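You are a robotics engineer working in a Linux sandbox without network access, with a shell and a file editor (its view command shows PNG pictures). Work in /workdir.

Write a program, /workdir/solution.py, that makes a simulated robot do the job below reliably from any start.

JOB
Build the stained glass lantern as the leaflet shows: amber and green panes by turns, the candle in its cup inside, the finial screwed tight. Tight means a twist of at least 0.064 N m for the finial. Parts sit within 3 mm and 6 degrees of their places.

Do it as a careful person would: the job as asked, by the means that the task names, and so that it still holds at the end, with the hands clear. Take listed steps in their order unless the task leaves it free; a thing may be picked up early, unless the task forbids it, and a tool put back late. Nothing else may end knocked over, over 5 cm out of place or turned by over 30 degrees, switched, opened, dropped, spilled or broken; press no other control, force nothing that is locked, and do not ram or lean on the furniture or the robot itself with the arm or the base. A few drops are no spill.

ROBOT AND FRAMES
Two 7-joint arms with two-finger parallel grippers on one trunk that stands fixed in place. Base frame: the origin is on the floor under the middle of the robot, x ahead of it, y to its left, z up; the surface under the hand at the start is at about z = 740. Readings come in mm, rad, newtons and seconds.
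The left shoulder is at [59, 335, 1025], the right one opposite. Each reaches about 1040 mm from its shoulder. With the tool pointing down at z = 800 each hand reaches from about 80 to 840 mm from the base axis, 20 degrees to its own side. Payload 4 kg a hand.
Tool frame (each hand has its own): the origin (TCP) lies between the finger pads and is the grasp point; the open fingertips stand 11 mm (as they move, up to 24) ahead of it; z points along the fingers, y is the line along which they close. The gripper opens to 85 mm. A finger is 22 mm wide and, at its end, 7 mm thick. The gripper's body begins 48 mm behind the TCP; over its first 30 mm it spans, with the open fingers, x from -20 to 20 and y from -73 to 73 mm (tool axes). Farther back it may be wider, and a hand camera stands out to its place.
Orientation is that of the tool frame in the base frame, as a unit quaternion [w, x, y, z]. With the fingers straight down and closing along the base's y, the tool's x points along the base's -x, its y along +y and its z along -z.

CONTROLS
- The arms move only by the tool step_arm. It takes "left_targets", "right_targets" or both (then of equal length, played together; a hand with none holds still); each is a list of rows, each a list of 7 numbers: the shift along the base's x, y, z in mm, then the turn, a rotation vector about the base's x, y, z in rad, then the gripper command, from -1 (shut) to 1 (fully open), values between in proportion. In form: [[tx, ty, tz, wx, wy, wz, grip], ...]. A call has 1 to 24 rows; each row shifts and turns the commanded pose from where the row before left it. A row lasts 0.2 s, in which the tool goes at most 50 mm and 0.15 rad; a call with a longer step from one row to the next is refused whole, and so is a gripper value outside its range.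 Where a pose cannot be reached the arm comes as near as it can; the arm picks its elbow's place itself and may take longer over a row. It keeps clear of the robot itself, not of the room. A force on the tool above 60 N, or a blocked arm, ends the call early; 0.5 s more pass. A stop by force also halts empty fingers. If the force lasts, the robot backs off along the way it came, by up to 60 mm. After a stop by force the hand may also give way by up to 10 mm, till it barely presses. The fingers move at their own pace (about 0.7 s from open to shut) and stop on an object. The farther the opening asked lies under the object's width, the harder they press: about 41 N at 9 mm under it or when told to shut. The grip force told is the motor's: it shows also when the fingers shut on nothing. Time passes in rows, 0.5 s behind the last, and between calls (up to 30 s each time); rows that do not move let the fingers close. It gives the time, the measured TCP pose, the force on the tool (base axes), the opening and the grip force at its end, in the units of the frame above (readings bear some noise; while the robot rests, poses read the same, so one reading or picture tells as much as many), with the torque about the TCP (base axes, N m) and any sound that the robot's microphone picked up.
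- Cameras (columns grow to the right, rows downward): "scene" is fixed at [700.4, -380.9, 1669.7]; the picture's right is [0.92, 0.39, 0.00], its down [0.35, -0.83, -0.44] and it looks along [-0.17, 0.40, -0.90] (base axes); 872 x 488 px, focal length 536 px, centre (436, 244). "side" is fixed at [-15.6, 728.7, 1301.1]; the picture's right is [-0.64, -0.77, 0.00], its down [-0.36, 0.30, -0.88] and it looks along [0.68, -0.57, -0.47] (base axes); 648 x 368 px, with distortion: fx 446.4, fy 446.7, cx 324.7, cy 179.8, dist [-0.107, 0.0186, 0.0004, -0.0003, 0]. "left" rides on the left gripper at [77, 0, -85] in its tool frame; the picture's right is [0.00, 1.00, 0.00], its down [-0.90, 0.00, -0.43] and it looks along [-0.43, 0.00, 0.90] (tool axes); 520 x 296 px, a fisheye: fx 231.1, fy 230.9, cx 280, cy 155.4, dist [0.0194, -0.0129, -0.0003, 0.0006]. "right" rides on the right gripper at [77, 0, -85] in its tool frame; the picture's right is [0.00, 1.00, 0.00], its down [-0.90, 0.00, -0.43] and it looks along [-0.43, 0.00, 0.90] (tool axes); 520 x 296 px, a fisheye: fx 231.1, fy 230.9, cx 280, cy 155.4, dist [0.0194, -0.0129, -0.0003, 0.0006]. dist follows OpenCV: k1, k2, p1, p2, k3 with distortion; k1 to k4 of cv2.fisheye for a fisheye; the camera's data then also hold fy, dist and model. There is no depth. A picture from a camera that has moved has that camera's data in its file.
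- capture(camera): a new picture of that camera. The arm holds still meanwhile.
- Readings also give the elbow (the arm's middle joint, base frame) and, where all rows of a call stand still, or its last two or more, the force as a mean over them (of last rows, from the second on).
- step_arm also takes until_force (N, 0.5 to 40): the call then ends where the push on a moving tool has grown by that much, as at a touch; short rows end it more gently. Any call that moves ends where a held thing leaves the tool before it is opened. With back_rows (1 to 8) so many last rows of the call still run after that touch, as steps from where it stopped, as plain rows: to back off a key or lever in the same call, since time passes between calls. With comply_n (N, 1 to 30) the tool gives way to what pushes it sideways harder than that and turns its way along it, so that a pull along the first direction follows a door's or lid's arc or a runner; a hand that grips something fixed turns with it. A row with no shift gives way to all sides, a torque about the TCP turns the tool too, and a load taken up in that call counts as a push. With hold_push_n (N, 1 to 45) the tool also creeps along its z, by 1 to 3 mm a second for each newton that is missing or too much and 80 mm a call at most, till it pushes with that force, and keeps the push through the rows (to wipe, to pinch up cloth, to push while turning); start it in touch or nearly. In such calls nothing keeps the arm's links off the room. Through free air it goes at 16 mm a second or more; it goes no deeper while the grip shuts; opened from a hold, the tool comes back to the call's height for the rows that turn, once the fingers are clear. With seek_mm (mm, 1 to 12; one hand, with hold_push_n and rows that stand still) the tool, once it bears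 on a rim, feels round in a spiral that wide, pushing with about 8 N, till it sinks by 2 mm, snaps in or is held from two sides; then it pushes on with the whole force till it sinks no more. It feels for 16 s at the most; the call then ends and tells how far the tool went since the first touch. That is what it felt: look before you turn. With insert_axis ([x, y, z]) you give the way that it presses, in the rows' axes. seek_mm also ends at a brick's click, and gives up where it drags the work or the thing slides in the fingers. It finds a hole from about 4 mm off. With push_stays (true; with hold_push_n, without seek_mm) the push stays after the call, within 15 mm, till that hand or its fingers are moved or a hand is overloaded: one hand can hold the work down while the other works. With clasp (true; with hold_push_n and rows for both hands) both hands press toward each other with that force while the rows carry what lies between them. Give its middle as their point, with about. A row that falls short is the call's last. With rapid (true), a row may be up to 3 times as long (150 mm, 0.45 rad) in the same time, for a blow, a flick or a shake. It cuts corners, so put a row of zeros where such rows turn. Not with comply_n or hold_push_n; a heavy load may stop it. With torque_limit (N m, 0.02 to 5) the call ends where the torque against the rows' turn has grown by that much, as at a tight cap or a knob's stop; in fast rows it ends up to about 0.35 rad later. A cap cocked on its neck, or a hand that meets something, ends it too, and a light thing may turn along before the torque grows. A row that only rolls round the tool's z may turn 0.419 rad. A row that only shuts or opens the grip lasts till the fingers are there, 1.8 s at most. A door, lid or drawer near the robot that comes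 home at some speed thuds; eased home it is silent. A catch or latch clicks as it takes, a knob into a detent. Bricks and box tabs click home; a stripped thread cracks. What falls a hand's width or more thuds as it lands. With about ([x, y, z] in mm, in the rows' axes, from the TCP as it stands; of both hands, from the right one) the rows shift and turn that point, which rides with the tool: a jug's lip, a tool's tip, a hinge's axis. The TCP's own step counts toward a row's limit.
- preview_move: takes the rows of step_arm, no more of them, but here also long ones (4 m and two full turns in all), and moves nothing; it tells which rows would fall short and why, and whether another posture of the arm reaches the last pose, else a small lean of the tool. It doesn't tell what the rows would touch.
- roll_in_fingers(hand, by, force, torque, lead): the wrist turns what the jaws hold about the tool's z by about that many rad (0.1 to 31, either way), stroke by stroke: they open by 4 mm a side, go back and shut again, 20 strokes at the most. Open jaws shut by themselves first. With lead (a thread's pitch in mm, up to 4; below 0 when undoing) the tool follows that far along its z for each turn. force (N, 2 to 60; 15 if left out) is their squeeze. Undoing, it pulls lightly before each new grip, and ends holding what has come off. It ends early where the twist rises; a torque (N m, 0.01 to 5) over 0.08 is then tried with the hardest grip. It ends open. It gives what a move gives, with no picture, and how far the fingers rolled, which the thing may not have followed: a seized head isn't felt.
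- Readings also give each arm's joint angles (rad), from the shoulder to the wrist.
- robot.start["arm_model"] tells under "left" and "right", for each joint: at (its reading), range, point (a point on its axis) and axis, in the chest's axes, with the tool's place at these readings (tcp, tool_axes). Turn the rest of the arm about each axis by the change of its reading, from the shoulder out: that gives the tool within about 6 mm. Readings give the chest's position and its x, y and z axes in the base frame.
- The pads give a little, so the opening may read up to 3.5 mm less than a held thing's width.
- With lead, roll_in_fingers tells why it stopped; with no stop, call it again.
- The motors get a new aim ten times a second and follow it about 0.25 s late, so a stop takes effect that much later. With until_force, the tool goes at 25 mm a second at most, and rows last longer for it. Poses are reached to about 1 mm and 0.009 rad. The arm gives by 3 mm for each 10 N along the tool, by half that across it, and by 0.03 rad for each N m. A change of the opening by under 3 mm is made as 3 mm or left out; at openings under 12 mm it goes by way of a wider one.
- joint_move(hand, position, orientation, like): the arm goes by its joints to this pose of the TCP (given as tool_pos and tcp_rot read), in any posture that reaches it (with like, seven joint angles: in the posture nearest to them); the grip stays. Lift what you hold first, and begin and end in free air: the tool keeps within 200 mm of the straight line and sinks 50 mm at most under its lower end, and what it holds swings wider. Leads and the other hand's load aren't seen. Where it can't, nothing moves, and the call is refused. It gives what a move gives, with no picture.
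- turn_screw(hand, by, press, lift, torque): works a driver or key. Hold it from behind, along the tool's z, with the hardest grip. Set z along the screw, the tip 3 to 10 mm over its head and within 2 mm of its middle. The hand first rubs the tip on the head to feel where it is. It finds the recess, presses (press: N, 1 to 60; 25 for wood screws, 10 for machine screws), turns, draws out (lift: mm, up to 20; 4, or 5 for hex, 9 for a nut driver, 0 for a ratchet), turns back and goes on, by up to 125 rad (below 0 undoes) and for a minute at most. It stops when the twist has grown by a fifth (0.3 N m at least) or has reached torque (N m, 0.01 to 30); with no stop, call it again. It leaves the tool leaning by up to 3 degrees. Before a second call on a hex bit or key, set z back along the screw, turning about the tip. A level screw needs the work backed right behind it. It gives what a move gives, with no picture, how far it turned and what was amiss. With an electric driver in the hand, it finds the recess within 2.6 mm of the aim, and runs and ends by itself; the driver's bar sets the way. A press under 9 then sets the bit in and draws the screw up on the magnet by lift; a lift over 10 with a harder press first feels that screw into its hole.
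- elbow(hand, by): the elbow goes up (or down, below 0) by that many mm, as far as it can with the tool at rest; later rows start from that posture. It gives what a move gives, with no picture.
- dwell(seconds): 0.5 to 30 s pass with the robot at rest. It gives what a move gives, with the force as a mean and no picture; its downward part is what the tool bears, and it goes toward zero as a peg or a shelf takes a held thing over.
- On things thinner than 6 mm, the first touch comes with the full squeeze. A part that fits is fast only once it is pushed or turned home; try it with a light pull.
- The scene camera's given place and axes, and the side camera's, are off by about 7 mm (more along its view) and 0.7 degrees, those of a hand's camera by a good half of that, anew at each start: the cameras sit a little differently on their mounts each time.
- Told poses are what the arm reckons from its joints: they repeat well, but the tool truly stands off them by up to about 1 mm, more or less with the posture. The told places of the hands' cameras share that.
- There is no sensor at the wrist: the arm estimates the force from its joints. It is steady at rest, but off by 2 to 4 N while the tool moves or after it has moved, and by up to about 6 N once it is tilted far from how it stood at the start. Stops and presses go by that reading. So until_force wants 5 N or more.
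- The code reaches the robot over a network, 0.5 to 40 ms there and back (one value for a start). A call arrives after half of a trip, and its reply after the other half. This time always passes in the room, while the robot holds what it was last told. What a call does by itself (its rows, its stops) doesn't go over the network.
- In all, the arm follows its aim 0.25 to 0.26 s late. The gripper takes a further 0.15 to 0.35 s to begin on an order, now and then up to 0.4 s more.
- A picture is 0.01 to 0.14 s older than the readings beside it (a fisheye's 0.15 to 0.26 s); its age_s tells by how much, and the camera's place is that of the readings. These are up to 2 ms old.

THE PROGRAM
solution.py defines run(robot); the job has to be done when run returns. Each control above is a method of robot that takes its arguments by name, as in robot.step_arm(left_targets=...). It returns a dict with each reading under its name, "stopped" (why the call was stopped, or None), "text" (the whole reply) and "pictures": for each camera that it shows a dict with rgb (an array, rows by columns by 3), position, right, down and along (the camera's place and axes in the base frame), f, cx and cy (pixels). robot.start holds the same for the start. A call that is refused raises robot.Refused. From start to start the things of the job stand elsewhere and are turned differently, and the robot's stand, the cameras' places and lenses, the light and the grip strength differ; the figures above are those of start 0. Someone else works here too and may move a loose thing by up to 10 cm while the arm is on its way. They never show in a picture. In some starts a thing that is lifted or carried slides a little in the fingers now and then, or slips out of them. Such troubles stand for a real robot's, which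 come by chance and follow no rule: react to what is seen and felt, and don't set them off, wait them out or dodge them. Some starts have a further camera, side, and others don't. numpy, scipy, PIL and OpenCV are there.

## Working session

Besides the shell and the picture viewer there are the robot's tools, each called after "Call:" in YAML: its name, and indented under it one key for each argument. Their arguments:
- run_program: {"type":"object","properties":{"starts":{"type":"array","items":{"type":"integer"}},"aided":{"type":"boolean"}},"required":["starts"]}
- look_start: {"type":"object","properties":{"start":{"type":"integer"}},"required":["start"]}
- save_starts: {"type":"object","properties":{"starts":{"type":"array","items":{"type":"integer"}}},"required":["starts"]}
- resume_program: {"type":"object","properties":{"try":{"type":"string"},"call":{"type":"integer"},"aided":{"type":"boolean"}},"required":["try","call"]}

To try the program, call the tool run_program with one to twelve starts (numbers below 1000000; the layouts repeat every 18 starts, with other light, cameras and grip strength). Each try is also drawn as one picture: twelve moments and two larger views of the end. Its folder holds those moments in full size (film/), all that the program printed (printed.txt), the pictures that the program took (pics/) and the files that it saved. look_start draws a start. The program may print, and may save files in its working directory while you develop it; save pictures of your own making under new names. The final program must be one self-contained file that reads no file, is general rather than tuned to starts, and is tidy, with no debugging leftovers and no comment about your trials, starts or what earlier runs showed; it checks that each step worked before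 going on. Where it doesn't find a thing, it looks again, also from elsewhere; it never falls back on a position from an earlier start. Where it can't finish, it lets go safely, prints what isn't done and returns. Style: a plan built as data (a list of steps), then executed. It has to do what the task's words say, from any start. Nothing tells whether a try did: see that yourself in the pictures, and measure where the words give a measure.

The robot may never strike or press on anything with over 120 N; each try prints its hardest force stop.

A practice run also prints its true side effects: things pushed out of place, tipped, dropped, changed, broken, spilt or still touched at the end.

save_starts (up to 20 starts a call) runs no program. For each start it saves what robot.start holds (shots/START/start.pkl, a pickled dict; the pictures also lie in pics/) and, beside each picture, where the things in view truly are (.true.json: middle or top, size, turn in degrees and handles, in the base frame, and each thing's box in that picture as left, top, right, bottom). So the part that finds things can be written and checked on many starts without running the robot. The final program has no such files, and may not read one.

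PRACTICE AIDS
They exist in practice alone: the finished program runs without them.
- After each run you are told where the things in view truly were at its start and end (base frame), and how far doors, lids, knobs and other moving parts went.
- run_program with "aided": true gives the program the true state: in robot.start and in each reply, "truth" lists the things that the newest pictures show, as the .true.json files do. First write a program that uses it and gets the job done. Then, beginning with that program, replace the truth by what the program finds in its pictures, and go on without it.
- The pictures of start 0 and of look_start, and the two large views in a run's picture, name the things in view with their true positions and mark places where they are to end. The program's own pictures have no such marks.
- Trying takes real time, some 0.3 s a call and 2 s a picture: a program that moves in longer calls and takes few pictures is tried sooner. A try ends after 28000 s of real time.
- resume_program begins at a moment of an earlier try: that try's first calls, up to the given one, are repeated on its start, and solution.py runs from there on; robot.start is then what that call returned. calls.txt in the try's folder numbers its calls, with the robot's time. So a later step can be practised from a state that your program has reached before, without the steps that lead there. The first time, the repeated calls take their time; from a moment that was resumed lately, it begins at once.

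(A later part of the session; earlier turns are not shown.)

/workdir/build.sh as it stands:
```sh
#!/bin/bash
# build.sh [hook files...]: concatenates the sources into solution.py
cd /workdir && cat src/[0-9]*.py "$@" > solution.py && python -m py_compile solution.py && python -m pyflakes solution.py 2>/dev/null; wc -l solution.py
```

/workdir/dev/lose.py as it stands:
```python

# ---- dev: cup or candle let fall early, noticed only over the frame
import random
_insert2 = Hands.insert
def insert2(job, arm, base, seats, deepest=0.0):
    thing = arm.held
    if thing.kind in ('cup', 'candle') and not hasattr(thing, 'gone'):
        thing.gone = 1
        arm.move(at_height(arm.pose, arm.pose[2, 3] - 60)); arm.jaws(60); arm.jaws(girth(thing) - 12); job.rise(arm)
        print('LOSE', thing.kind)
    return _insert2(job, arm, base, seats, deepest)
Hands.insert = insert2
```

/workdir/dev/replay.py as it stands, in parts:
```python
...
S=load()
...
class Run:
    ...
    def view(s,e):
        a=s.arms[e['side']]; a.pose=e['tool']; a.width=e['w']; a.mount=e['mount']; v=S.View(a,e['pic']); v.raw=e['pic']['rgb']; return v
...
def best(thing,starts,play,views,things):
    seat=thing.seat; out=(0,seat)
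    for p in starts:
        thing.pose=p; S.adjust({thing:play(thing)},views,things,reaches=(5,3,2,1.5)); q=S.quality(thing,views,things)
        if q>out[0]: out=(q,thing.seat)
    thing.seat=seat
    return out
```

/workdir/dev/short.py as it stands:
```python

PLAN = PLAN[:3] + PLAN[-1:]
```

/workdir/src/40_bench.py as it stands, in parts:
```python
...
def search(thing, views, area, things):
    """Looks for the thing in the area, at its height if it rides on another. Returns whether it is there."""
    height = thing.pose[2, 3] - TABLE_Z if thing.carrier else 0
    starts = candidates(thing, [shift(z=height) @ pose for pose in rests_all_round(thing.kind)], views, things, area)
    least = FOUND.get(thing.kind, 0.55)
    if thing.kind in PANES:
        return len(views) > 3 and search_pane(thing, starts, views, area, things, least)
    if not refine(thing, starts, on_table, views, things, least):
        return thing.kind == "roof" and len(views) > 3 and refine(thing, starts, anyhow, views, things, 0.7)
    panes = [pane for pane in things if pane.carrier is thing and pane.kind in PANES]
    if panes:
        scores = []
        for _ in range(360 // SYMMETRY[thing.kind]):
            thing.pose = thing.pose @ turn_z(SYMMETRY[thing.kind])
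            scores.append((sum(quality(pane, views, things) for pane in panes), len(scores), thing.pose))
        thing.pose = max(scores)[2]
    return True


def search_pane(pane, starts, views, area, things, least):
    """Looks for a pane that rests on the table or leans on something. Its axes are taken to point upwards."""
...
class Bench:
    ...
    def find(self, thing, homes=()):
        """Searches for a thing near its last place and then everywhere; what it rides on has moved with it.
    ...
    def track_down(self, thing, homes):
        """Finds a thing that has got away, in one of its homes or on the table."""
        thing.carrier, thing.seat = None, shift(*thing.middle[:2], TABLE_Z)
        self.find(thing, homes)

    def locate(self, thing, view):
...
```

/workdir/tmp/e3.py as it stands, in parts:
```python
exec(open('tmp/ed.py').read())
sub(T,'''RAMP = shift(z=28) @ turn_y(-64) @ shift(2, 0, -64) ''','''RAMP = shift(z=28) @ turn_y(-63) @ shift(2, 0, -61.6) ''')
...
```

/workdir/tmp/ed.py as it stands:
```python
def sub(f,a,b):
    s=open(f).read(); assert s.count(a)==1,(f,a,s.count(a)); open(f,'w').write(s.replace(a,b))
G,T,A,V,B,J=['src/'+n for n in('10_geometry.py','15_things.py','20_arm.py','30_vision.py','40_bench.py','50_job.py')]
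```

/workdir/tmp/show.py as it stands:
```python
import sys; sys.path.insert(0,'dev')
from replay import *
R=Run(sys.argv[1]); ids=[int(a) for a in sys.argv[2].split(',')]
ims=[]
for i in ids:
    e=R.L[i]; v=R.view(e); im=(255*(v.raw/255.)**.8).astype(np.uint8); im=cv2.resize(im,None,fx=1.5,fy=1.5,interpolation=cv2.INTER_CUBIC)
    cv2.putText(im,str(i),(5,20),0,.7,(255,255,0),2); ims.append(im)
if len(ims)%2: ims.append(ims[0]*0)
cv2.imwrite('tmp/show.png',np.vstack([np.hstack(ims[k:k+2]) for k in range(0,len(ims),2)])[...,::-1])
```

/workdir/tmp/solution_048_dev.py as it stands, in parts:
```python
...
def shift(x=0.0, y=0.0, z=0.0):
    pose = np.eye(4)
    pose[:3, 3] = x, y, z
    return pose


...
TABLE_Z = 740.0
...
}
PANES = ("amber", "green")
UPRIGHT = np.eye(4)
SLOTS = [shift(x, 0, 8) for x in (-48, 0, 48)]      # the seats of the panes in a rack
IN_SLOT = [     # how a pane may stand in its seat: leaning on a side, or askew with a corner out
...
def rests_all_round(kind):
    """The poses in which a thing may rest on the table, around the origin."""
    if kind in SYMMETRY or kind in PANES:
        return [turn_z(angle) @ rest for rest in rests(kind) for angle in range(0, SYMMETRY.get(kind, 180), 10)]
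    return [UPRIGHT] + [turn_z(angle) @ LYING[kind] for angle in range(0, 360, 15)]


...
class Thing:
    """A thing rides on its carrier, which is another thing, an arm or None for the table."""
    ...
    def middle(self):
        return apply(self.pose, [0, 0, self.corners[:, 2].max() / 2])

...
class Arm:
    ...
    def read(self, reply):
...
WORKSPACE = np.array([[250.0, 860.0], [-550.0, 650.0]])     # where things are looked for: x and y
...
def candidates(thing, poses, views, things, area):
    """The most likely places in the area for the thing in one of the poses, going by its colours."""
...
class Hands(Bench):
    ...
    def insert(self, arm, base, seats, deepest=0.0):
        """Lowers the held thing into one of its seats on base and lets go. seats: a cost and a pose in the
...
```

Call:
run_program:
  starts: [3028,3030,3032,3033,3034,3035]
  aided: true

```text
start 3028: the program ran to its end; ended at 207 s after 168 calls; force stops 0; side effects: none; picture: runs/048_start3028/film.png
truly, at the start (base frame, mm): lantern frame middle [604.0, 61.0, 797.0], turned 105.0 degrees; candle cup middle [420.0, 265.0, 752.0], turned -128.0 degrees; lantern candle middle [416.0, 123.0, 761.0], turned -51.0 degrees; amber pane middle [608.0, 382.0, 798.0], turned -116.0 degrees; amber pane middle [651.0, 361.0, 798.0], turned -116.0 degrees; amber pane middle [694.0, 340.0, 798.0], turned -116.0 degrees; green pane middle [477.0, -117.0, 798.0], turned -77.0 degrees; green pane middle [524.0, -106.0, 798.0], turned -77.0 degrees; green pane middle [570.0, -95.0, 798.0], turned -77.0 degrees; lantern roof middle [629.0, 555.0, 778.0], turned -79.0 degrees; finial middle [341.0, -203.0, 752.0], turned 147.0 degrees; pane rack middle [522.0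, -107.0, 754.0], turned -77.0 degrees; pane rack middle [650.0, 362.0, 754.0], turned -116.0 degrees; lantern leaflet middle [868.0, 98.0, 873.0], turned -95.0 degrees
truly, at the end (base frame, mm): lantern frame middle [604.0, 61.0, 797.0], turned 105.0 degrees; candle cup middle [603.0, 61.0, 786.0], turned -7.0 degrees; lantern candle middle [603.0, 61.0, 799.0], turned 90.0 degrees; amber pane middle [608.0, 382.0, 798.0], turned -116.0 degrees; amber pane middle [651.0, 361.0, 798.0], turned -116.0 degrees; amber pane middle [694.0, 340.0, 798.0], turned -116.0 degrees; green pane middle [477.0, -117.0, 798.0], turned -77.0 degrees; green pane middle [524.0, -106.0, 798.0], turned -77.0 degrees; green pane middle [570.0, -95.0, 798.0], turned -77.0 degrees; lantern roof middle [629.0, 555.0, 778.0], turned -79.0 degrees; finial middle [341.0, -203.0, 752.0], turned 147.0 degrees; pane rack middle [522.0, -107.0, 754.0], turned -77.0 degrees; pane rack middle [650.0, 362.0, 754.0], turned -116.0 degrees
LOSE cup
[11] fit_round cup 34.0 | the cup slipped out
LOSE candle
[24] fit_round candle 37.0 | the candle slipped out
The lantern is built.

start 3030: the program ran to its end; ended at 1319 s after 933 calls; force stops 0; side effects: none; picture: runs/048_start3030/film.png
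truly, at the start (base frame, mm): lantern frame middle [628.0, 48.0, 797.0], turned -71.0 degrees; candle cup middle [445.0, 167.0, 752.0], turned 46.0 degrees; lantern candle middle [431.0, 0.0, 761.0], turned -62.0 degrees; amber pane middle [579.0, 219.0, 798.0], turned -76.0 degrees; amber pane middle [626.0, 231.0, 798.0], turned -76.0 degrees; amber pane middle [672.0, 243.0, 798.0], turned -76.0 degrees; green pane middle [605.0, -201.0, 798.0], turned -96.0 degrees; green pane middle [653.0, -206.0, 798.0], turned -96.0 degrees; green pane middle [701.0, -211.0, 798.0], turned -96.0 degrees; lantern roof middle [625.0, 384.0, 778.0], turned -88.0 degrees; finial middle [383.0, -220.0, 752.0], turned 38.0 degrees; pane rack middle [651.0, -206.0, 754.0], turned -96.0 degrees; pane rack middle [624.0, 231.0, 754.0], turned -76.0 degrees
truly, at the end (base frame, mm): lantern frame middle [628.0, 48.0, 797.0], turned -71.0 degrees; candle cup middle [598.0, 58.0, 791.0], turned -150.0 degrees; lantern candle middle [431.0, 0.0, 761.0], turned -62.0 degrees; amber pane middle [579.0, 219.0, 798.0], turned -76.0 degrees; amber pane middle [626.0, 231.0, 798.0], turned -76.0 degrees; amber pane middle [672.0, 243.0, 798.0], turned -76.0 degrees; green pane middle [605.0, -201.0, 798.0], turned -96.0 degrees; green pane middle [653.0, -206.0, 798.0], turned -96.0 degrees; green pane middle [701.0, -211.0, 798.0], turned -96.0 degrees; lantern roof middle [625.0, 384.0, 778.0], turned -88.0 degrees; finial middle [383.0, -220.0, 752.0], turned 38.0 degrees; pane rack middle [651.0, -206.0, 754.0], turned -96.0 degrees; pane rack middle [624.0, 231.0, 754.0], turned -76.0 degrees
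LOSE cup
[11] fit_round cup 34.0 | the cup slipped out
[41] fit_round cup 34.0 | the cup is not found
[62] fit_round cup 34.0 | the cup is not found
[83] fit_round cup 34.0 | the cup is not found
[104] fit_round cup 34.0 | the cup is not found
[125] fit_round cup 34.0 | the cup is not found
[146] fit_round cup 34.0 | the cup is not found
[167] fit_round cup 34.0 | the cup is not found
[188] fit_round cup 34.0 | the cup is not found
[209] fit_round cup 34.0 | the cup is not found
[230] fit_round cup 34.0 | the cup is not found
[251] fit_round cup 34.0 | the cup is not found
Not done: set the cup into the frame; set the candle into the cup; take the hands away

start 3032: the program ran to its end; ended at 207 s after 175 calls; force stops 0; side effects: none; picture: runs/048_start3032/film.png
truly, at the start (base frame, mm): lantern frame middle [681.0, 66.0, 797.0], turned 48.0 degrees; candle cup middle [508.0, 175.0, 752.0], turned 123.0 degrees; lantern candle middle [418.0, 62.0, 761.0], turned -80.0 degrees; amber pane middle [658.0, 287.0, 798.0], turned -85.0 degrees; amber pane middle [705.0, 290.0, 798.0], turned -85.0 degrees; amber pane middle [753.0, 294.0, 798.0], turned -85.0 degrees; green pane middle [522.0, -156.0, 798.0], turned -79.0 degrees; green pane middle [569.0, -146.0, 798.0], turned -79.0 degrees; green pane middle [616.0, -137.0, 798.0], turned -79.0 degrees; lantern roof middle [480.0, 515.0, 778.0], turned -176.0 degrees; finial middle [538.0, -284.0, 752.0], turned -61.0 degrees; pane rack middle [567.0, -147.0, 754.0], turned -79.0 degrees; pane rack middle [704.0, 290.0, 754.0], turned -85.0 degrees; lantern leaflet middle [906.0, 90.0, 873.0], turned -90.0 degrees
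truly, at the end (base frame, mm): lantern frame middle [681.0, 66.0, 797.0], turned 48.0 degrees; candle cup middle [681.0, 66.0, 786.0], turned -80.0 degrees; lantern candle middle [680.0, 65.0, 799.0], turned 64.0 degrees; amber pane middle [658.0, 287.0, 798.0], turned -85.0 degrees; amber pane middle [705.0, 290.0, 798.0], turned -85.0 degrees; amber pane middle [753.0, 294.0, 798.0], turned -85.0 degrees; green pane middle [522.0, -156.0, 798.0], turned -79.0 degrees; green pane middle [569.0, -146.0, 798.0], turned -79.0 degrees; green pane middle [616.0, -137.0, 798.0], turned -79.0 degrees; lantern roof middle [480.0, 515.0, 778.0], turned -176.0 degrees; finial middle [538.0, -284.0, 752.0], turned -61.0 degrees; pane rack middle [567.0, -147.0, 754.0], turned -79.0 degrees; pane rack middle [704.0, 290.0, 754.0], turned -85.0 degrees
[10] fit_round cup 34.0 | the cup was not seen where it was expected
LOSE cup
[14] fit_round cup 34.0 | the cup slipped out
LOSE candle
[25] fit_round candle 37.0 | the candle slipped out
The lantern is built.

start 3033: the program ran to its end; ended at 245 s after 195 calls; force stops 0; side effects: none; picture: runs/048_start3033/film.png
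truly, at the start (base frame, mm): lantern frame middle [631.0, 52.0, 797.0], turned -115.0 degrees; candle cup middle [398.0, 152.0, 752.0], turned 140.0 degrees; lantern candle middle [436.0, -34.0, 761.0], turned 116.0 degrees; amber pane middle [600.0, 324.0, 798.0], turned -95.0 degrees; amber pane middle [648.0, 319.0, 798.0], turned -95.0 degrees; amber pane middle [696.0, 315.0, 798.0], turned -95.0 degrees; green pane middle [612.0, -187.0, 798.0], turned -117.0 degrees; green pane middle [655.0, -209.0, 798.0], turned -117.0 degrees; green pane middle [698.0, -231.0, 798.0], turned -117.0 degrees; lantern roof middle [610.0, 511.0, 778.0], turned 154.0 degrees; finial middle [630.0, -354.0, 752.0], turned -10.0 degrees; pane rack middle [653.0, -208.0, 754.0], turned -117.0 degrees; pane rack middle [646.0, 319.0, 754.0], turned -95.0 degrees
truly, at the end (base frame, mm): lantern frame middle [631.0, 52.0, 797.0], turned -115.0 degrees; candle cup middle [631.0, 52.0, 786.0], turned -131.0 degrees; lantern candle middle [631.0, 52.0, 799.0], turned -145.0 degrees; amber pane middle [600.0, 324.0, 798.0], turned -95.0 degrees; amber pane middle [648.0, 319.0, 798.0], turned -95.0 degrees; amber pane middle [696.0, 315.0, 798.0], turned -95.0 degrees; green pane middle [612.0, -187.0, 798.0], turned -117.0 degrees; green pane middle [655.0, -209.0, 798.0], turned -117.0 degrees; green pane middle [698.0, -231.0, 798.0], turned -117.0 degrees; lantern roof middle [610.0, 511.0, 778.0], turned 154.0 degrees; finial middle [630.0, -354.0, 752.0], turned -10.0 degrees; pane rack middle [653.0, -208.0, 754.0], turned -117.0 degrees; pane rack middle [646.0, 319.0, 754.0], turned -95.0 degrees
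LOSE cup
[11] fit_round cup 34.0 | the cup slipped out
LOSE candle
[31] fit_round candle 37.0 | the candle slipped out
The lantern is built.

start 3034: the program ran to its end; ended at 266 s after 202 calls; force stops 0; side effects: none; picture: runs/048_start3034/film.png
truly, at the start (base frame, mm): lantern frame middle [602.0, 46.0, 797.0], turned 95.0 degrees; candle cup middle [454.0, 194.0, 752.0], turned 26.0 degrees; lantern candle middle [443.0, -63.0, 761.0], turned 121.0 degrees; amber pane middle [561.0, 200.0, 798.0], turned -78.0 degrees; amber pane middle [608.0, 210.0, 798.0], turned -78.0 degrees; amber pane middle [655.0, 219.0, 798.0], turned -78.0 degrees; green pane middle [611.0, -250.0, 798.0], turned -105.0 degrees; green pane middle [657.0, -263.0, 798.0], turned -105.0 degrees; green pane middle [704.0, -276.0, 798.0], turned -105.0 degrees; lantern roof middle [524.0, 396.0, 778.0], turned -21.0 degrees; finial middle [407.0, -166.0, 752.0], turned -41.0 degrees; pane rack middle [606.0, 209.0, 754.0], turned -78.0 degrees; pane rack middle [656.0, -263.0, 754.0], turned -105.0 degrees; lantern leaflet middle [896.0, 75.0, 873.0], turned -101.0 degrees
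truly, at the end (base frame, mm): lantern frame middle [602.0, 46.0, 797.0], turned 95.0 degrees; candle cup middle [602.0, 46.0, 786.0], turned 168.0 degrees; lantern candle middle [601.0, 46.0, 799.0], turned -7.0 degrees; amber pane middle [561.0, 200.0, 798.0], turned -78.0 degrees; amber pane middle [608.0, 210.0, 798.0], turned -78.0 degrees; amber pane middle [655.0, 219.0, 798.0], turned -78.0 degrees; green pane middle [611.0, -250.0, 798.0], turned -105.0 degrees; green pane middle [657.0, -263.0, 798.0], turned -105.0 degrees; green pane middle [704.0, -276.0, 798.0], turned -105.0 degrees; lantern roof middle [524.0, 396.0, 778.0], turned -21.0 degrees; finial middle [407.0, -166.0, 752.0], turned -41.0 degrees; pane rack middle [656.0, -263.0, 754.0], turned -105.0 degrees; pane rack middle [606.0, 209.0, 754.0], turned -78.0 degrees
[7] survey | no cup is seen
LOSE cup
[19] fit_round cup 34.0 | the cup slipped out
LOSE candle
[30] fit_round candle 37.0 | the candle slipped out
The lantern is built.

start 3035: the program ran to its end; ended at 257 s after 203 calls; force stops 0; side effects: none; picture: runs/048_start3035/film.png
truly, at the start (base frame, mm): lantern frame middle [696.0, -11.0, 797.0], turned 87.0 degrees; candle cup middle [461.0, -39.0, 752.0], turned -143.0 degrees; lantern candle middle [531.0, -126.0, 761.0], turned -92.0 degrees; amber pane middle [680.0, 307.0, 798.0], turned -125.0 degrees; amber pane middle [719.0, 279.0, 798.0], turned -125.0 degrees; amber pane middle [759.0, 252.0, 798.0], turned -125.0 degrees; green pane middle [636.0, -187.0, 798.0], turned -84.0 degrees; green pane middle [684.0, -182.0, 798.0], turned -84.0 degrees; green pane middle [731.0, -176.0, 798.0], turned -84.0 degrees; lantern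 roof middle [746.0, 491.0, 778.0], turned 60.0 degrees; finial middle [636.0, -278.0, 752.0], turned -79.0 degrees; pane rack middle [682.0, -182.0, 754.0], turned -84.0 degrees
truly, at the end (base frame, mm): lantern frame middle [659.0, -28.0, 797.0], turned 98.0 degrees; candle cup middle [659.0, -29.0, 786.0], turned 100.0 degrees; lantern candle middle [659.0, -29.0, 799.0], turned 139.0 degrees; amber pane middle [680.0, 307.0, 798.0], turned -125.0 degrees; amber pane middle [719.0, 279.0, 798.0], turned -125.0 degrees; amber pane middle [759.0, 252.0, 798.0], turned -125.0 degrees; green pane middle [636.0, -187.0, 798.0], turned -84.0 degrees; green pane middle [684.0, -182.0, 798.0], turned -84.0 degrees; green pane middle [731.0, -176.0, 798.0], turned -84.0 degrees; lantern roof middle [746.0, 491.0, 778.0], turned 60.0 degrees; finial middle [636.0, -278.0, 752.0], turned -79.0 degrees; pane rack middle [682.0, -182.0, 754.0], turned -84.0 degrees; pane rack middle [718.0, 280.0, 754.0], turned -125.0 degrees
LOSE cup
[15] fit_round cup 34.0 | the cup slipped out
LOSE candle
[28] fit_round candle 37.0 | the candle slipped out
The lantern is built.
```

```bash
cd /workdir; grep -n "" runs/048_start3030/notes.txt | sed -n 26,60p | cut -c1-200; python tmp/show.py runs/048_start3030 12,16,17,18,19,20
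```

```text
26:[11] t=79 call=60 left look_at_load<insert<insert2<fit_round w=31.6 [627.2, 48.2, 910.2]
27:SETBACK the cup slipped out
28:== recover t 79.0
29:[12] t=83 call=65 left views_of<find<track_down<recover w=55.5 [627.3, 48.9, 940.4]
30:   fit frame on_table FAIL [0.0] moved [0.0, 0.0, 0.0] err [0.5, -0.3, 0.5] tilt 0/0.0
31:   fit cup in_seat FAIL [0.0, 0.0, 0.0] moved [0.0, 0.0, 0.0] err [186.5, -119.3, 23.0] tilt 90/0.0
32:   fit cup on_table FAIL [0.4] moved [0.0, 0.0, 0.0] err [3.2, -0.3, -11.0] tilt 90/0.0
33:   fit cup on_table FAIL [] moved [0.0, 0.0, 0.0] err [185.8, -119.3, -11.0] tilt 90/0.0
34:[13] t=87 call=68 left look_from<look_at<views_of<find w=55.5 [556.5, -0.8, 999.6]
35:   fit frame on_table OK [0.97] moved [-0.0, 0.3, 0.0] err [0.5, 0.0, 0.5] tilt 0/0.0
36:   fit cup in_seat FAIL [0.44, 0.43, 0.14] moved [0.0, 0.0, 0.0] err [186.5, -119.0, 23.0] tilt 90/0.0
37:   fit cup on_table OK [0.44] moved [-3.3, 7.1, -0.0] err [-0.1, 6.7, -11.0] tilt 90/0.0
38:== fit_round cup 34.0 t 88.3
39:[14] t=92 call=74 left grasp<take<pick<fit_round w=64.8 [441.6, 174.3, 904.0]
40:   fit cup on_table OK [0.48] moved [1.1, -6.7, 0.0] err [1.0, 0.0, -11.0] tilt 90/0.0
41:[15] t=94 call=77 left grasp<take<pick<fit_round w=64.8 [443.1, 166.1, 814.8]
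42:   fit cup on_table OK [0.61] moved [4.4, 0.2, -0.0] err [5.4, 0.2, -11.0] tilt 90/0.0
43:[16] t=100 call=82 left grasp<take<pick<fit_round w=44.8 [447.3, 167.9, 769.8]
44:   fit cup on_table OK [0.44] moved [3.9, 2.0, 0.0] err [12.2, 2.9, -10.0] tilt 90/0.0
45:[17] t=108 call=88 left look_at_load<insert<insert2<fit_round w=44.8 [632.0, 49.8, 909.5]
46:   fit cup in_hand OK [0.52, 0.52, 0.37, 0.31] moved [0.3, -0.5, 1.1] err [-12.1, 0.7, -9.2] tilt 90/0.1
47:   fit frame on_table OK [0.84] moved [-0.2, -1.3, -0.0] err [0.3, -1.3, 0.5] tilt 0/0.0
48:   lower short 4.5
49:[18] t=121 call=96 left look_at_load<insert<insert2<fit_round w=44.8 [631.7, 47.8, 899.3]
50:   fit cup in_hand OK [0.57, 0.54, 0.42, 0.37] moved [0.2, -0.0, 0.6] err [-12.1, 0.8, -8.8] tilt 90/0.5
51:   fit frame on_table OK [0.85] moved [-0.3, 0.4, -0.0] err [-0.1, -1.0, 0.5] tilt 0/0.0
52:   lower short 4.9
53:[19] t=132 call=103 left look_at_load<insert<insert2<fit_round w=44.8 [631.7, 49.3, 898.5]
54:   fit cup in_hand OK [0.63, 0.6, 0.4, 0.34] moved [0.2, 0.1, -0.1] err [-11.9, 0.3, -8.7] tilt 90/0.3
55:   fit frame on_table OK [0.87] moved [0.3, 0.1, 0.0] err [0.2, -0.9, 0.5] tilt 0/0.0
56:   lower short 7.5
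57:[20] t=141 call=108 left look_at_load<insert<insert2<fit_round w=44.8 [633.3, 48.1, 897.5]
58:   fit cup in_hand OK [0.58, 0.57, 0.42, 0.24] moved [0.2, 0.1, 0.4] err [-12.3, 1.2, -8.3] tilt 90/0.4
59:   fit frame on_table OK [0.83] moved [-0.1, 0.0, -0.0] err [0.1, -0.9, 0.5] tilt 0/0.0
60:   lower short 3.0
```

View /workdir/tmp/show.png

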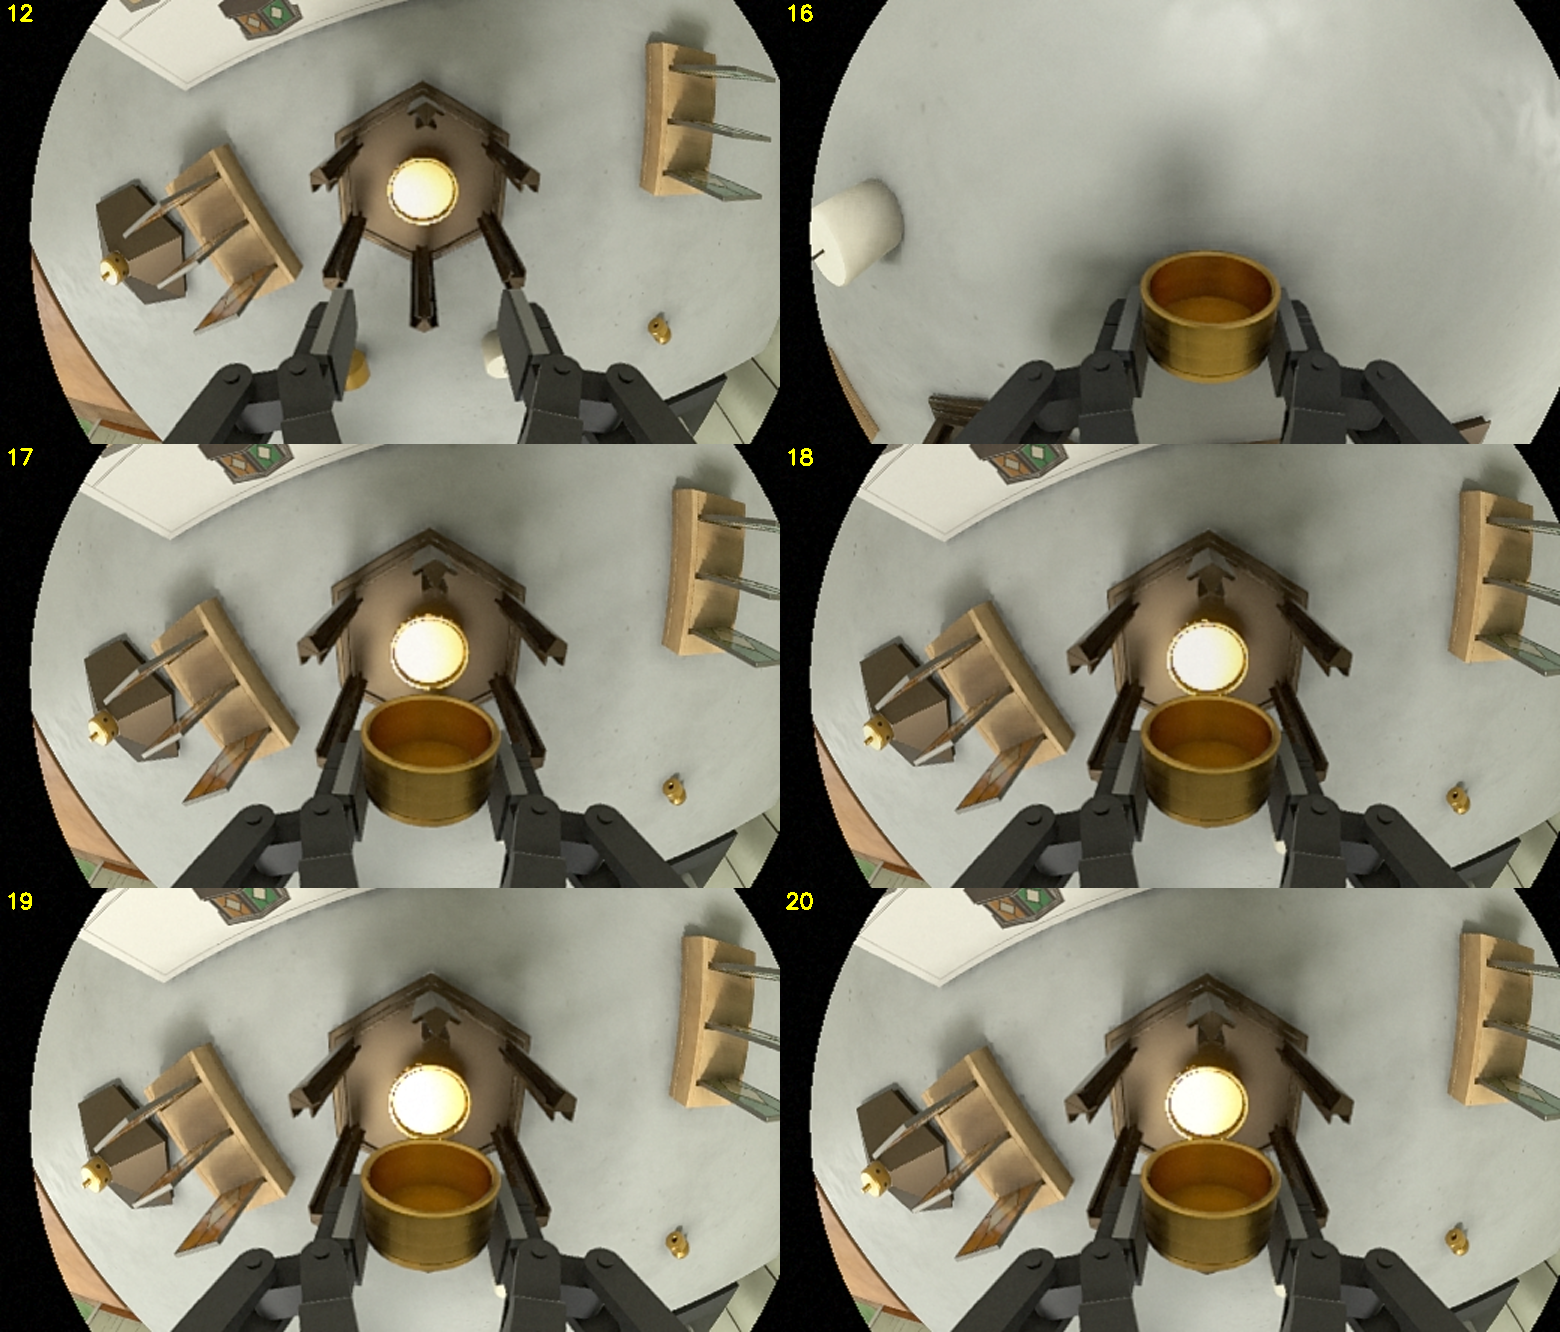

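```bash
cd /workdir; cat > tmp/lost.py <<'EOF'
import sys; sys.path.insert(0,'dev')
from replay import *
N={'cup':'candle cup','candle':'lantern candle','finial':'finial'}
import re,time
paths=sorted(glob.glob('runs/04[2-8]_start*/log.pkl')+glob.glob('runs/03*_start*/log.pkl'))[int(sys.argv[1])::2]
for p in paths:
    notes=open(p[:-7]+'notes.txt').read()
    if 'track_down' not in notes: continue
    R=Run(p[:-8]); i=0
    while i<len(R.L):
        if 'track_down' in R.L[i]['tag'] or ('find' in R.L[i]['tag'] and 'views_of' in R.L[i]['tag']):
            j=i
            while j+1<len(R.L) and 'find' in R.L[j+1]['tag'] and j<i+3: j+=1
            m=re.search(r'\[%d\] t=.*\n(?:   (?:fit frame|fit roof|fit rack|elbow).*\n)*   fit (\w+)'%i,notes)
            kind=m and m.group(1)
            if kind in N and 'track_down' in R.L[i]['tag'] and len(R.L[i]['belief'])==13:
                tr=[t for e in R.L[i:j+3] for t in e['truth'] or [] if t['name']==N[kind]]
                if tr and tr[0]['centre'][2]<768:
                    tr=tr[0]; out=[]
                    js=list(range(i,j+1))
                    for n in range(1,len(js)+1):
                        T=[S.Thing(k,q) for k,q in R.L[i]['belief']]; th=[t for t in T if t.kind==kind][0]
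                        V=[R.view(R.L[k]) for k in js[:n]]
                        c=np.array(tr['centre']); area=np.clip(c[:2,None]+[-160,160],S.WORKSPACE[:,:1],S.WORKSPACE[:,1:])
                        st=S.candidates(th,S.rests_all_round(kind),V,T,area)
                        qu=best(th,[s for s in st if s[2,2]>.5],S.on_table,V,T)[0]; ql=best(th,[s for s in st if s[2,2]<.5],S.on_table,V,T)[0]
                        out.append('%.2f/%.2f'%(qu,ql))
                    print(p[5:-8],i,kind,'tilt',tr['tilt'],'up/lying',out,flush=True)
            i=j
            while i+1<len(R.L) and 'find' in R.L[i+1]['tag']: i+=1
        i+=1
EOF
(python tmp/lost.py 0 > tmp/l0.txt & python tmp/lost.py 1 > tmp/l1.txt; wait); cat tmp/l0.txt tmp/l1.txt | sort -k3,3 -k5,5n
```

```text
046_start3017 27 candle tilt 0 up/lying ['0.47/0.33', '0.94/0.79']
046_start3021 35 candle tilt 0 up/lying ['0.98/0.95', '0.94/0.67', '0.95/0.69', '0.95/0.69']
046_start3023 25 candle tilt 0 up/lying ['0.95/0.75']
046_start3027 37 candle tilt 0 up/lying ['0.95/0.95']
046_start3028 19 candle tilt 0 up/lying ['0.98/0.98']
047_start3017 27 candle tilt 0 up/lying ['0.98/0.90']
047_start3021 32 candle tilt 0 up/lying ['0.00/0.00', '0.00/0.00', '0.98/0.83']
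047_start3023 27 candle tilt 0 up/lying ['0.79/0.54']
047_start3027 41 candle tilt 0 up/lying ['0.98/0.95']
047_start3028 24 candle tilt 0 up/lying ['0.97/0.58']
047_start3028 29 candle tilt 0 up/lying ['0.97/0.97']
047_start3029 31 candle tilt 0 up/lying ['0.90/0.92']
047_start3030 23 candle tilt 0 up/lying ['0.00/0.00']
047_start3031 23 candle tilt 0 up/lying ['0.99/0.96']
048_start3028 25 candle tilt 0 up/lying ['0.99/0.97']
048_start3032 26 candle tilt 0 up/lying ['0.98/0.97']
048_start3033 32 candle tilt 0 up/lying ['0.95/0.92']
048_start3034 31 candle tilt 0 up/lying ['0.99/0.98']
048_start3035 29 candle tilt 0 up/lying ['0.96/0.88']
044_start3017 15 cup tilt 0 up/lying ['0.95/0.88']
046_start3017 17 cup tilt 0 up/lying ['0.98/0.83']
046_start3021 16 cup tilt 0 up/lying ['0.00/0.00', '0.00/0.00']
046_start3021 22 cup tilt 0 up/lying ['0.97/0.82']
046_start3023 12 cup tilt 0 up/lying ['0.37/0.36', '0.63/0.58']
046_start3027 12 cup tilt 0 up/lying ['0.53/0.46', '0.23/0.46']
046_start3027 18 cup tilt 0 up/lying ['0.00/0.00', '0.46/0.55', '0.58/0.58', '0.61/0.58']
046_start3028 12 cup tilt 0 up/lying ['0.00/0.00', '0.00/0.00']
047_start3017 15 cup tilt 0 up/lying ['0.00/0.00', '0.73/0.65']
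047_start3021 15 cup tilt 0 up/lying ['0.00/0.00', '0.80/0.65']
047_start3023 12 cup tilt 0 up/lying ['0.39/0.35', '0.69/0.57']
047_start3028 12 cup tilt 0 up/lying ['0.00/0.00', '0.00/0.00', '0.96/0.74']
047_start3029 12 cup tilt 0 up/lying ['0.79/0.60']
047_start3029 16 cup tilt 0 up/lying ['0.71/0.59']
047_start3029 20 cup tilt 0 up/lying ['0.74/0.47']
047_start3030 12 cup tilt 0 up/lying ['0.49/0.42']
047_start3031 12 cup tilt 0 up/lying ['0.75/0.75']
048_start3028 12 cup tilt 0 up/lying ['0.00/0.00', '0.00/0.00', '0.97/0.77']
048_start3032 15 cup tilt 0 up/lying ['0.87/0.66']
048_start3033 12 cup tilt 0 up/lying ['0.00/0.00', '0.00/0.00', '0.94/0.71', '0.92/0.55']
048_start3034 20 cup tilt 0 up/lying ['0.66/0.64']
048_start3035 16 cup tilt 0 up/lying ['0.00/0.00', '0.00/0.66', '0.80/0.60']
042_start3004 11 cup tilt 90 up/lying ['0.36/0.87']
047_start3027 12 cup tilt 90 up/lying ['0.00/0.00', '0.00/0.00', '0.34/0.92', '0.33/0.92']
048_start3030 12 cup tilt 90 up/lying ['0.38/0.45', '0.42/0.89']
043_start3007 82 finial tilt 0 up/lying ['0.00/0.00', '0.00/0.49', '0.98/0.58']
043_start3010 85 finial tilt 0 up/lying ['0.79/0.39']
044_start3017 57 finial tilt 0 up/lying ['0.00/0.00', '0.00/0.00', '0.95/0.63']
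030_start1007 61 finial tilt 87 up/lying ['0.58/0.96']
042_start3008 60 finial tilt 87 up/lying ['0.73/0.99']
043_start3007 101 finial tilt 87 up/lying ['0.53/0.98']
043_start3007 67 finial tilt 87 up/lying ['0.17/0.25', '0.00/0.00', '0.38/0.89']
043_start3007 88 finial tilt 87 up/lying ['0.60/0.77', '0.61/0.97', '0.60/0.97', '0.57/0.97']
043_start3009 102 finial tilt 87 up/lying ['0.47/0.96']
043_start3009 66 finial tilt 87 up/lying ['0.24/0.35', '0.59/0.98']
043_start3010 63 finial tilt 87 up/lying ['0.32/0.32', '0.64/0.90', '0.65/0.90', '0.58/0.96']
043_start3012 112 finial tilt 87 up/lying ['0.44/0.88']
043_start3012 125 finial tilt 87 up/lying ['0.21/0.91']
043_start3012 82 finial tilt 87 up/lying ['0.61/0.98', '0.42/0.92', '0.41/0.89', '0.42/0.92']
043_start3012 95 finial tilt 87 up/lying ['0.58/0.96']
044_start3018 31 finial tilt 87 up/lying ['0.56/0.96']
046_start3021 73 finial tilt 87 up/lying ['0.59/0.95']
046_start3028 44 finial tilt 87 up/lying ['0.44/0.97']
042_start3007 71 finial tilt 89 up/lying ['0.00/0.00', '0.00/0.00', '0.47/0.66']
043_start3009 80 finial tilt 89 up/lying ['0.29/0.74', '0.00/0.00', '0.36/0.97', '0.36/0.97']
043_start3011 67 finial tilt 89 up/lying ['0.44/0.37', '0.00/0.00', '0.00/0.00', '0.00/0.00']
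043_start3012 69 finial tilt 89 up/lying ['0.76/1.00']
```

```bash
cd /workdir; cat > /tmp/e.py <<'EOF'
exec(open('tmp/ed.py').read())
sub(B,'''    """Looks for the thing in the area, at its height if it rides on another. Returns whether it is there."""
''','''    """Looks for the thing in the area, at its height if it rides on another. Returns whether it is there."""
    if len(views) < (4 if thing.kind in PANES else 3):      # fewer do not tell how it rests
        return False
''')
sub(B,'''        return len(views) > 3 and search_pane(''','''        return search_pane(''')
sub(B,'''        """Finds a thing that has got away, in one of its homes or on the table."""
        thing.carrier, thing.seat = None, shift(*thing.middle[:2], TABLE_Z)
        self.find(thing, homes)
''','''        """Finds a thing that has got away, in one of its homes or on the table. There, a round thing gets
        a second look, for it may have toppled."""
        thing.carrier, thing.seat = None, shift(*thing.middle[:2], TABLE_Z)
        self.find(thing, homes)
        if thing.carrier is None and thing.kind in ROUND:
            self.find(thing)
''')
sub(T,'''PANES = ("amber", "green")
''','''PANES = ("amber", "green")
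ROUND = ("cup", "candle", "finial")
''')
EOF
python /tmp/e.py; grep -n '"cup", "finial", "candle"' src/*; cat > tmp/slips.py <<'EOF'
import glob,re,pickle,numpy as np
seen=set()
for p in sorted(glob.glob('runs/*/notes.txt')):
    L=open(p).read().split('\n'); pr=open(p[:-9]+'printed.txt').read()
    last=None; step=None
    for k,l in enumerate(L):
        m=re.match(r'\[(\d+)\] t=(\d+) call=(\d+) (\w+) (\S+) w=(\S+) (.*)',l)
        if m: last=m
        if l.startswith('== '): step=l
        if 'SETBACK something slipped' in l and last:
            nxt=next((x for x in L[k:] if x.startswith('[')),'')
            t=re.search(r't (\S+)$',L[k+1]) if k+1<len(L) else None
            n=re.search(r'\[[-\d., ]+\]$',nxt)
            d=np.linalg.norm((np.array(eval(n.group(0)))-eval(last.group(7)))[:2]) if n else -1
            key=(p.split('_')[1],step.split(' t ')[0],last.group(5))
            if key in seen: continue
            seen.add(key)
            print(p[5:-10],step.split(' t ')[0][3:],last.group(5).split('<')[0],'dt %.0f'%(float(t.group(1))-float(last.group(2))) if t else '','dist %.0f'%d)
EOF
python tmp/slips.py | awk '{k=$2" "($2=="fit_round"?$3:""); n[k]++; s[k]=s[k]" | "$(NF-4)" "$(NF-2)"s "$NF"mm"} END{for(k in n) print k,n[k],s[k]}' | sed 's/grasp/g/g'
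```

```text
src/40_bench.py:169:        for kinds in (("frame", "roof", "rack", "rack"), ("cup", "finial", "candle")):
recover  2  | g 3s 18mm | g 4s 197mm
fit_pane  48  | g 2s 1mm | g 4s 69mm | g 2s 2mm | g 1s 2mm | g 1s 1mm | g 2s 1mm | g 2s 1mm | g 11s 335mm | g 8s 2mm | g 1s 1mm | g 2s 2mm | g 2s 2mm | g 1s 1mm | g 7s 209mm | g 2s 1mm | g 6s 39mm | g 9s 43mm | g 12s 131mm | g 1s 1mm | g 3s 43mm | g 2s 0mm | g 1s 1mm | g 6s 122mm | g 2s 1mm | g 4s 42mm | g 1s 1mm | g 2s 1mm | g 3s 0mm | g 7s 182mm | g 6s 46mm | g 2s 1mm | g 12s 113mm | g 6s 261mm | g 2s 1mm | g 6s 24mm | g 2s 0mm | g 3s 46mm | g 6s 200mm | g 2s 2mm | g 2s 27mm | g 1s 1mm | g 1s 22mm | g 7s 397mm | g 9s 313mm | g 2s 29mm | g 2s 1mm | look_at_load 4s 2mm | g 1s 1mm
lay  1  | g 1s 21mm
pick_only  3  | g 3s 1mm | g 3s 17mm | g 1s 16mm
fetch_frame  8  | g 8s 261mm | g 12s 185mm | g 7s 105mm | g 10s 141mm | g 11s 155mm | g 11s 139mm | g 10s 135mm | g 6s 94mm
fit_round candle 1  | g 1s 1mm
screw_finial  2  | g 2s 0mm | g 2s 18mm
fit_roof  2  | g 3s 1mm | g 1s 1mm
fit_round cup 3  | g 2s 1mm | g 3s 197mm | g 2s 0mm
drop_and_pick  2  | g 3s 3mm | g 3s 0mm
drop  3  | g 2s 1mm | g 1s 2mm | g 1s 0mm
```

```bash
cd /workdir; cat > /tmp/e.py <<'EOF'
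exec(open('tmp/ed.py').read())
sub(T,'''ROUND = ("cup", "candle", "finial")''','''ROUND = ("cup", "finial", "candle")''')
sub(B,'''("frame", "roof", "rack", "rack"), ("cup", "finial", "candle")):''','''("frame", "roof", "rack", "rack"), ROUND):''')
EOF
python /tmp/e.py; ./build.sh dev/hook.py dev/lose.py dev/short.py
```

```text
1777 solution.py
```

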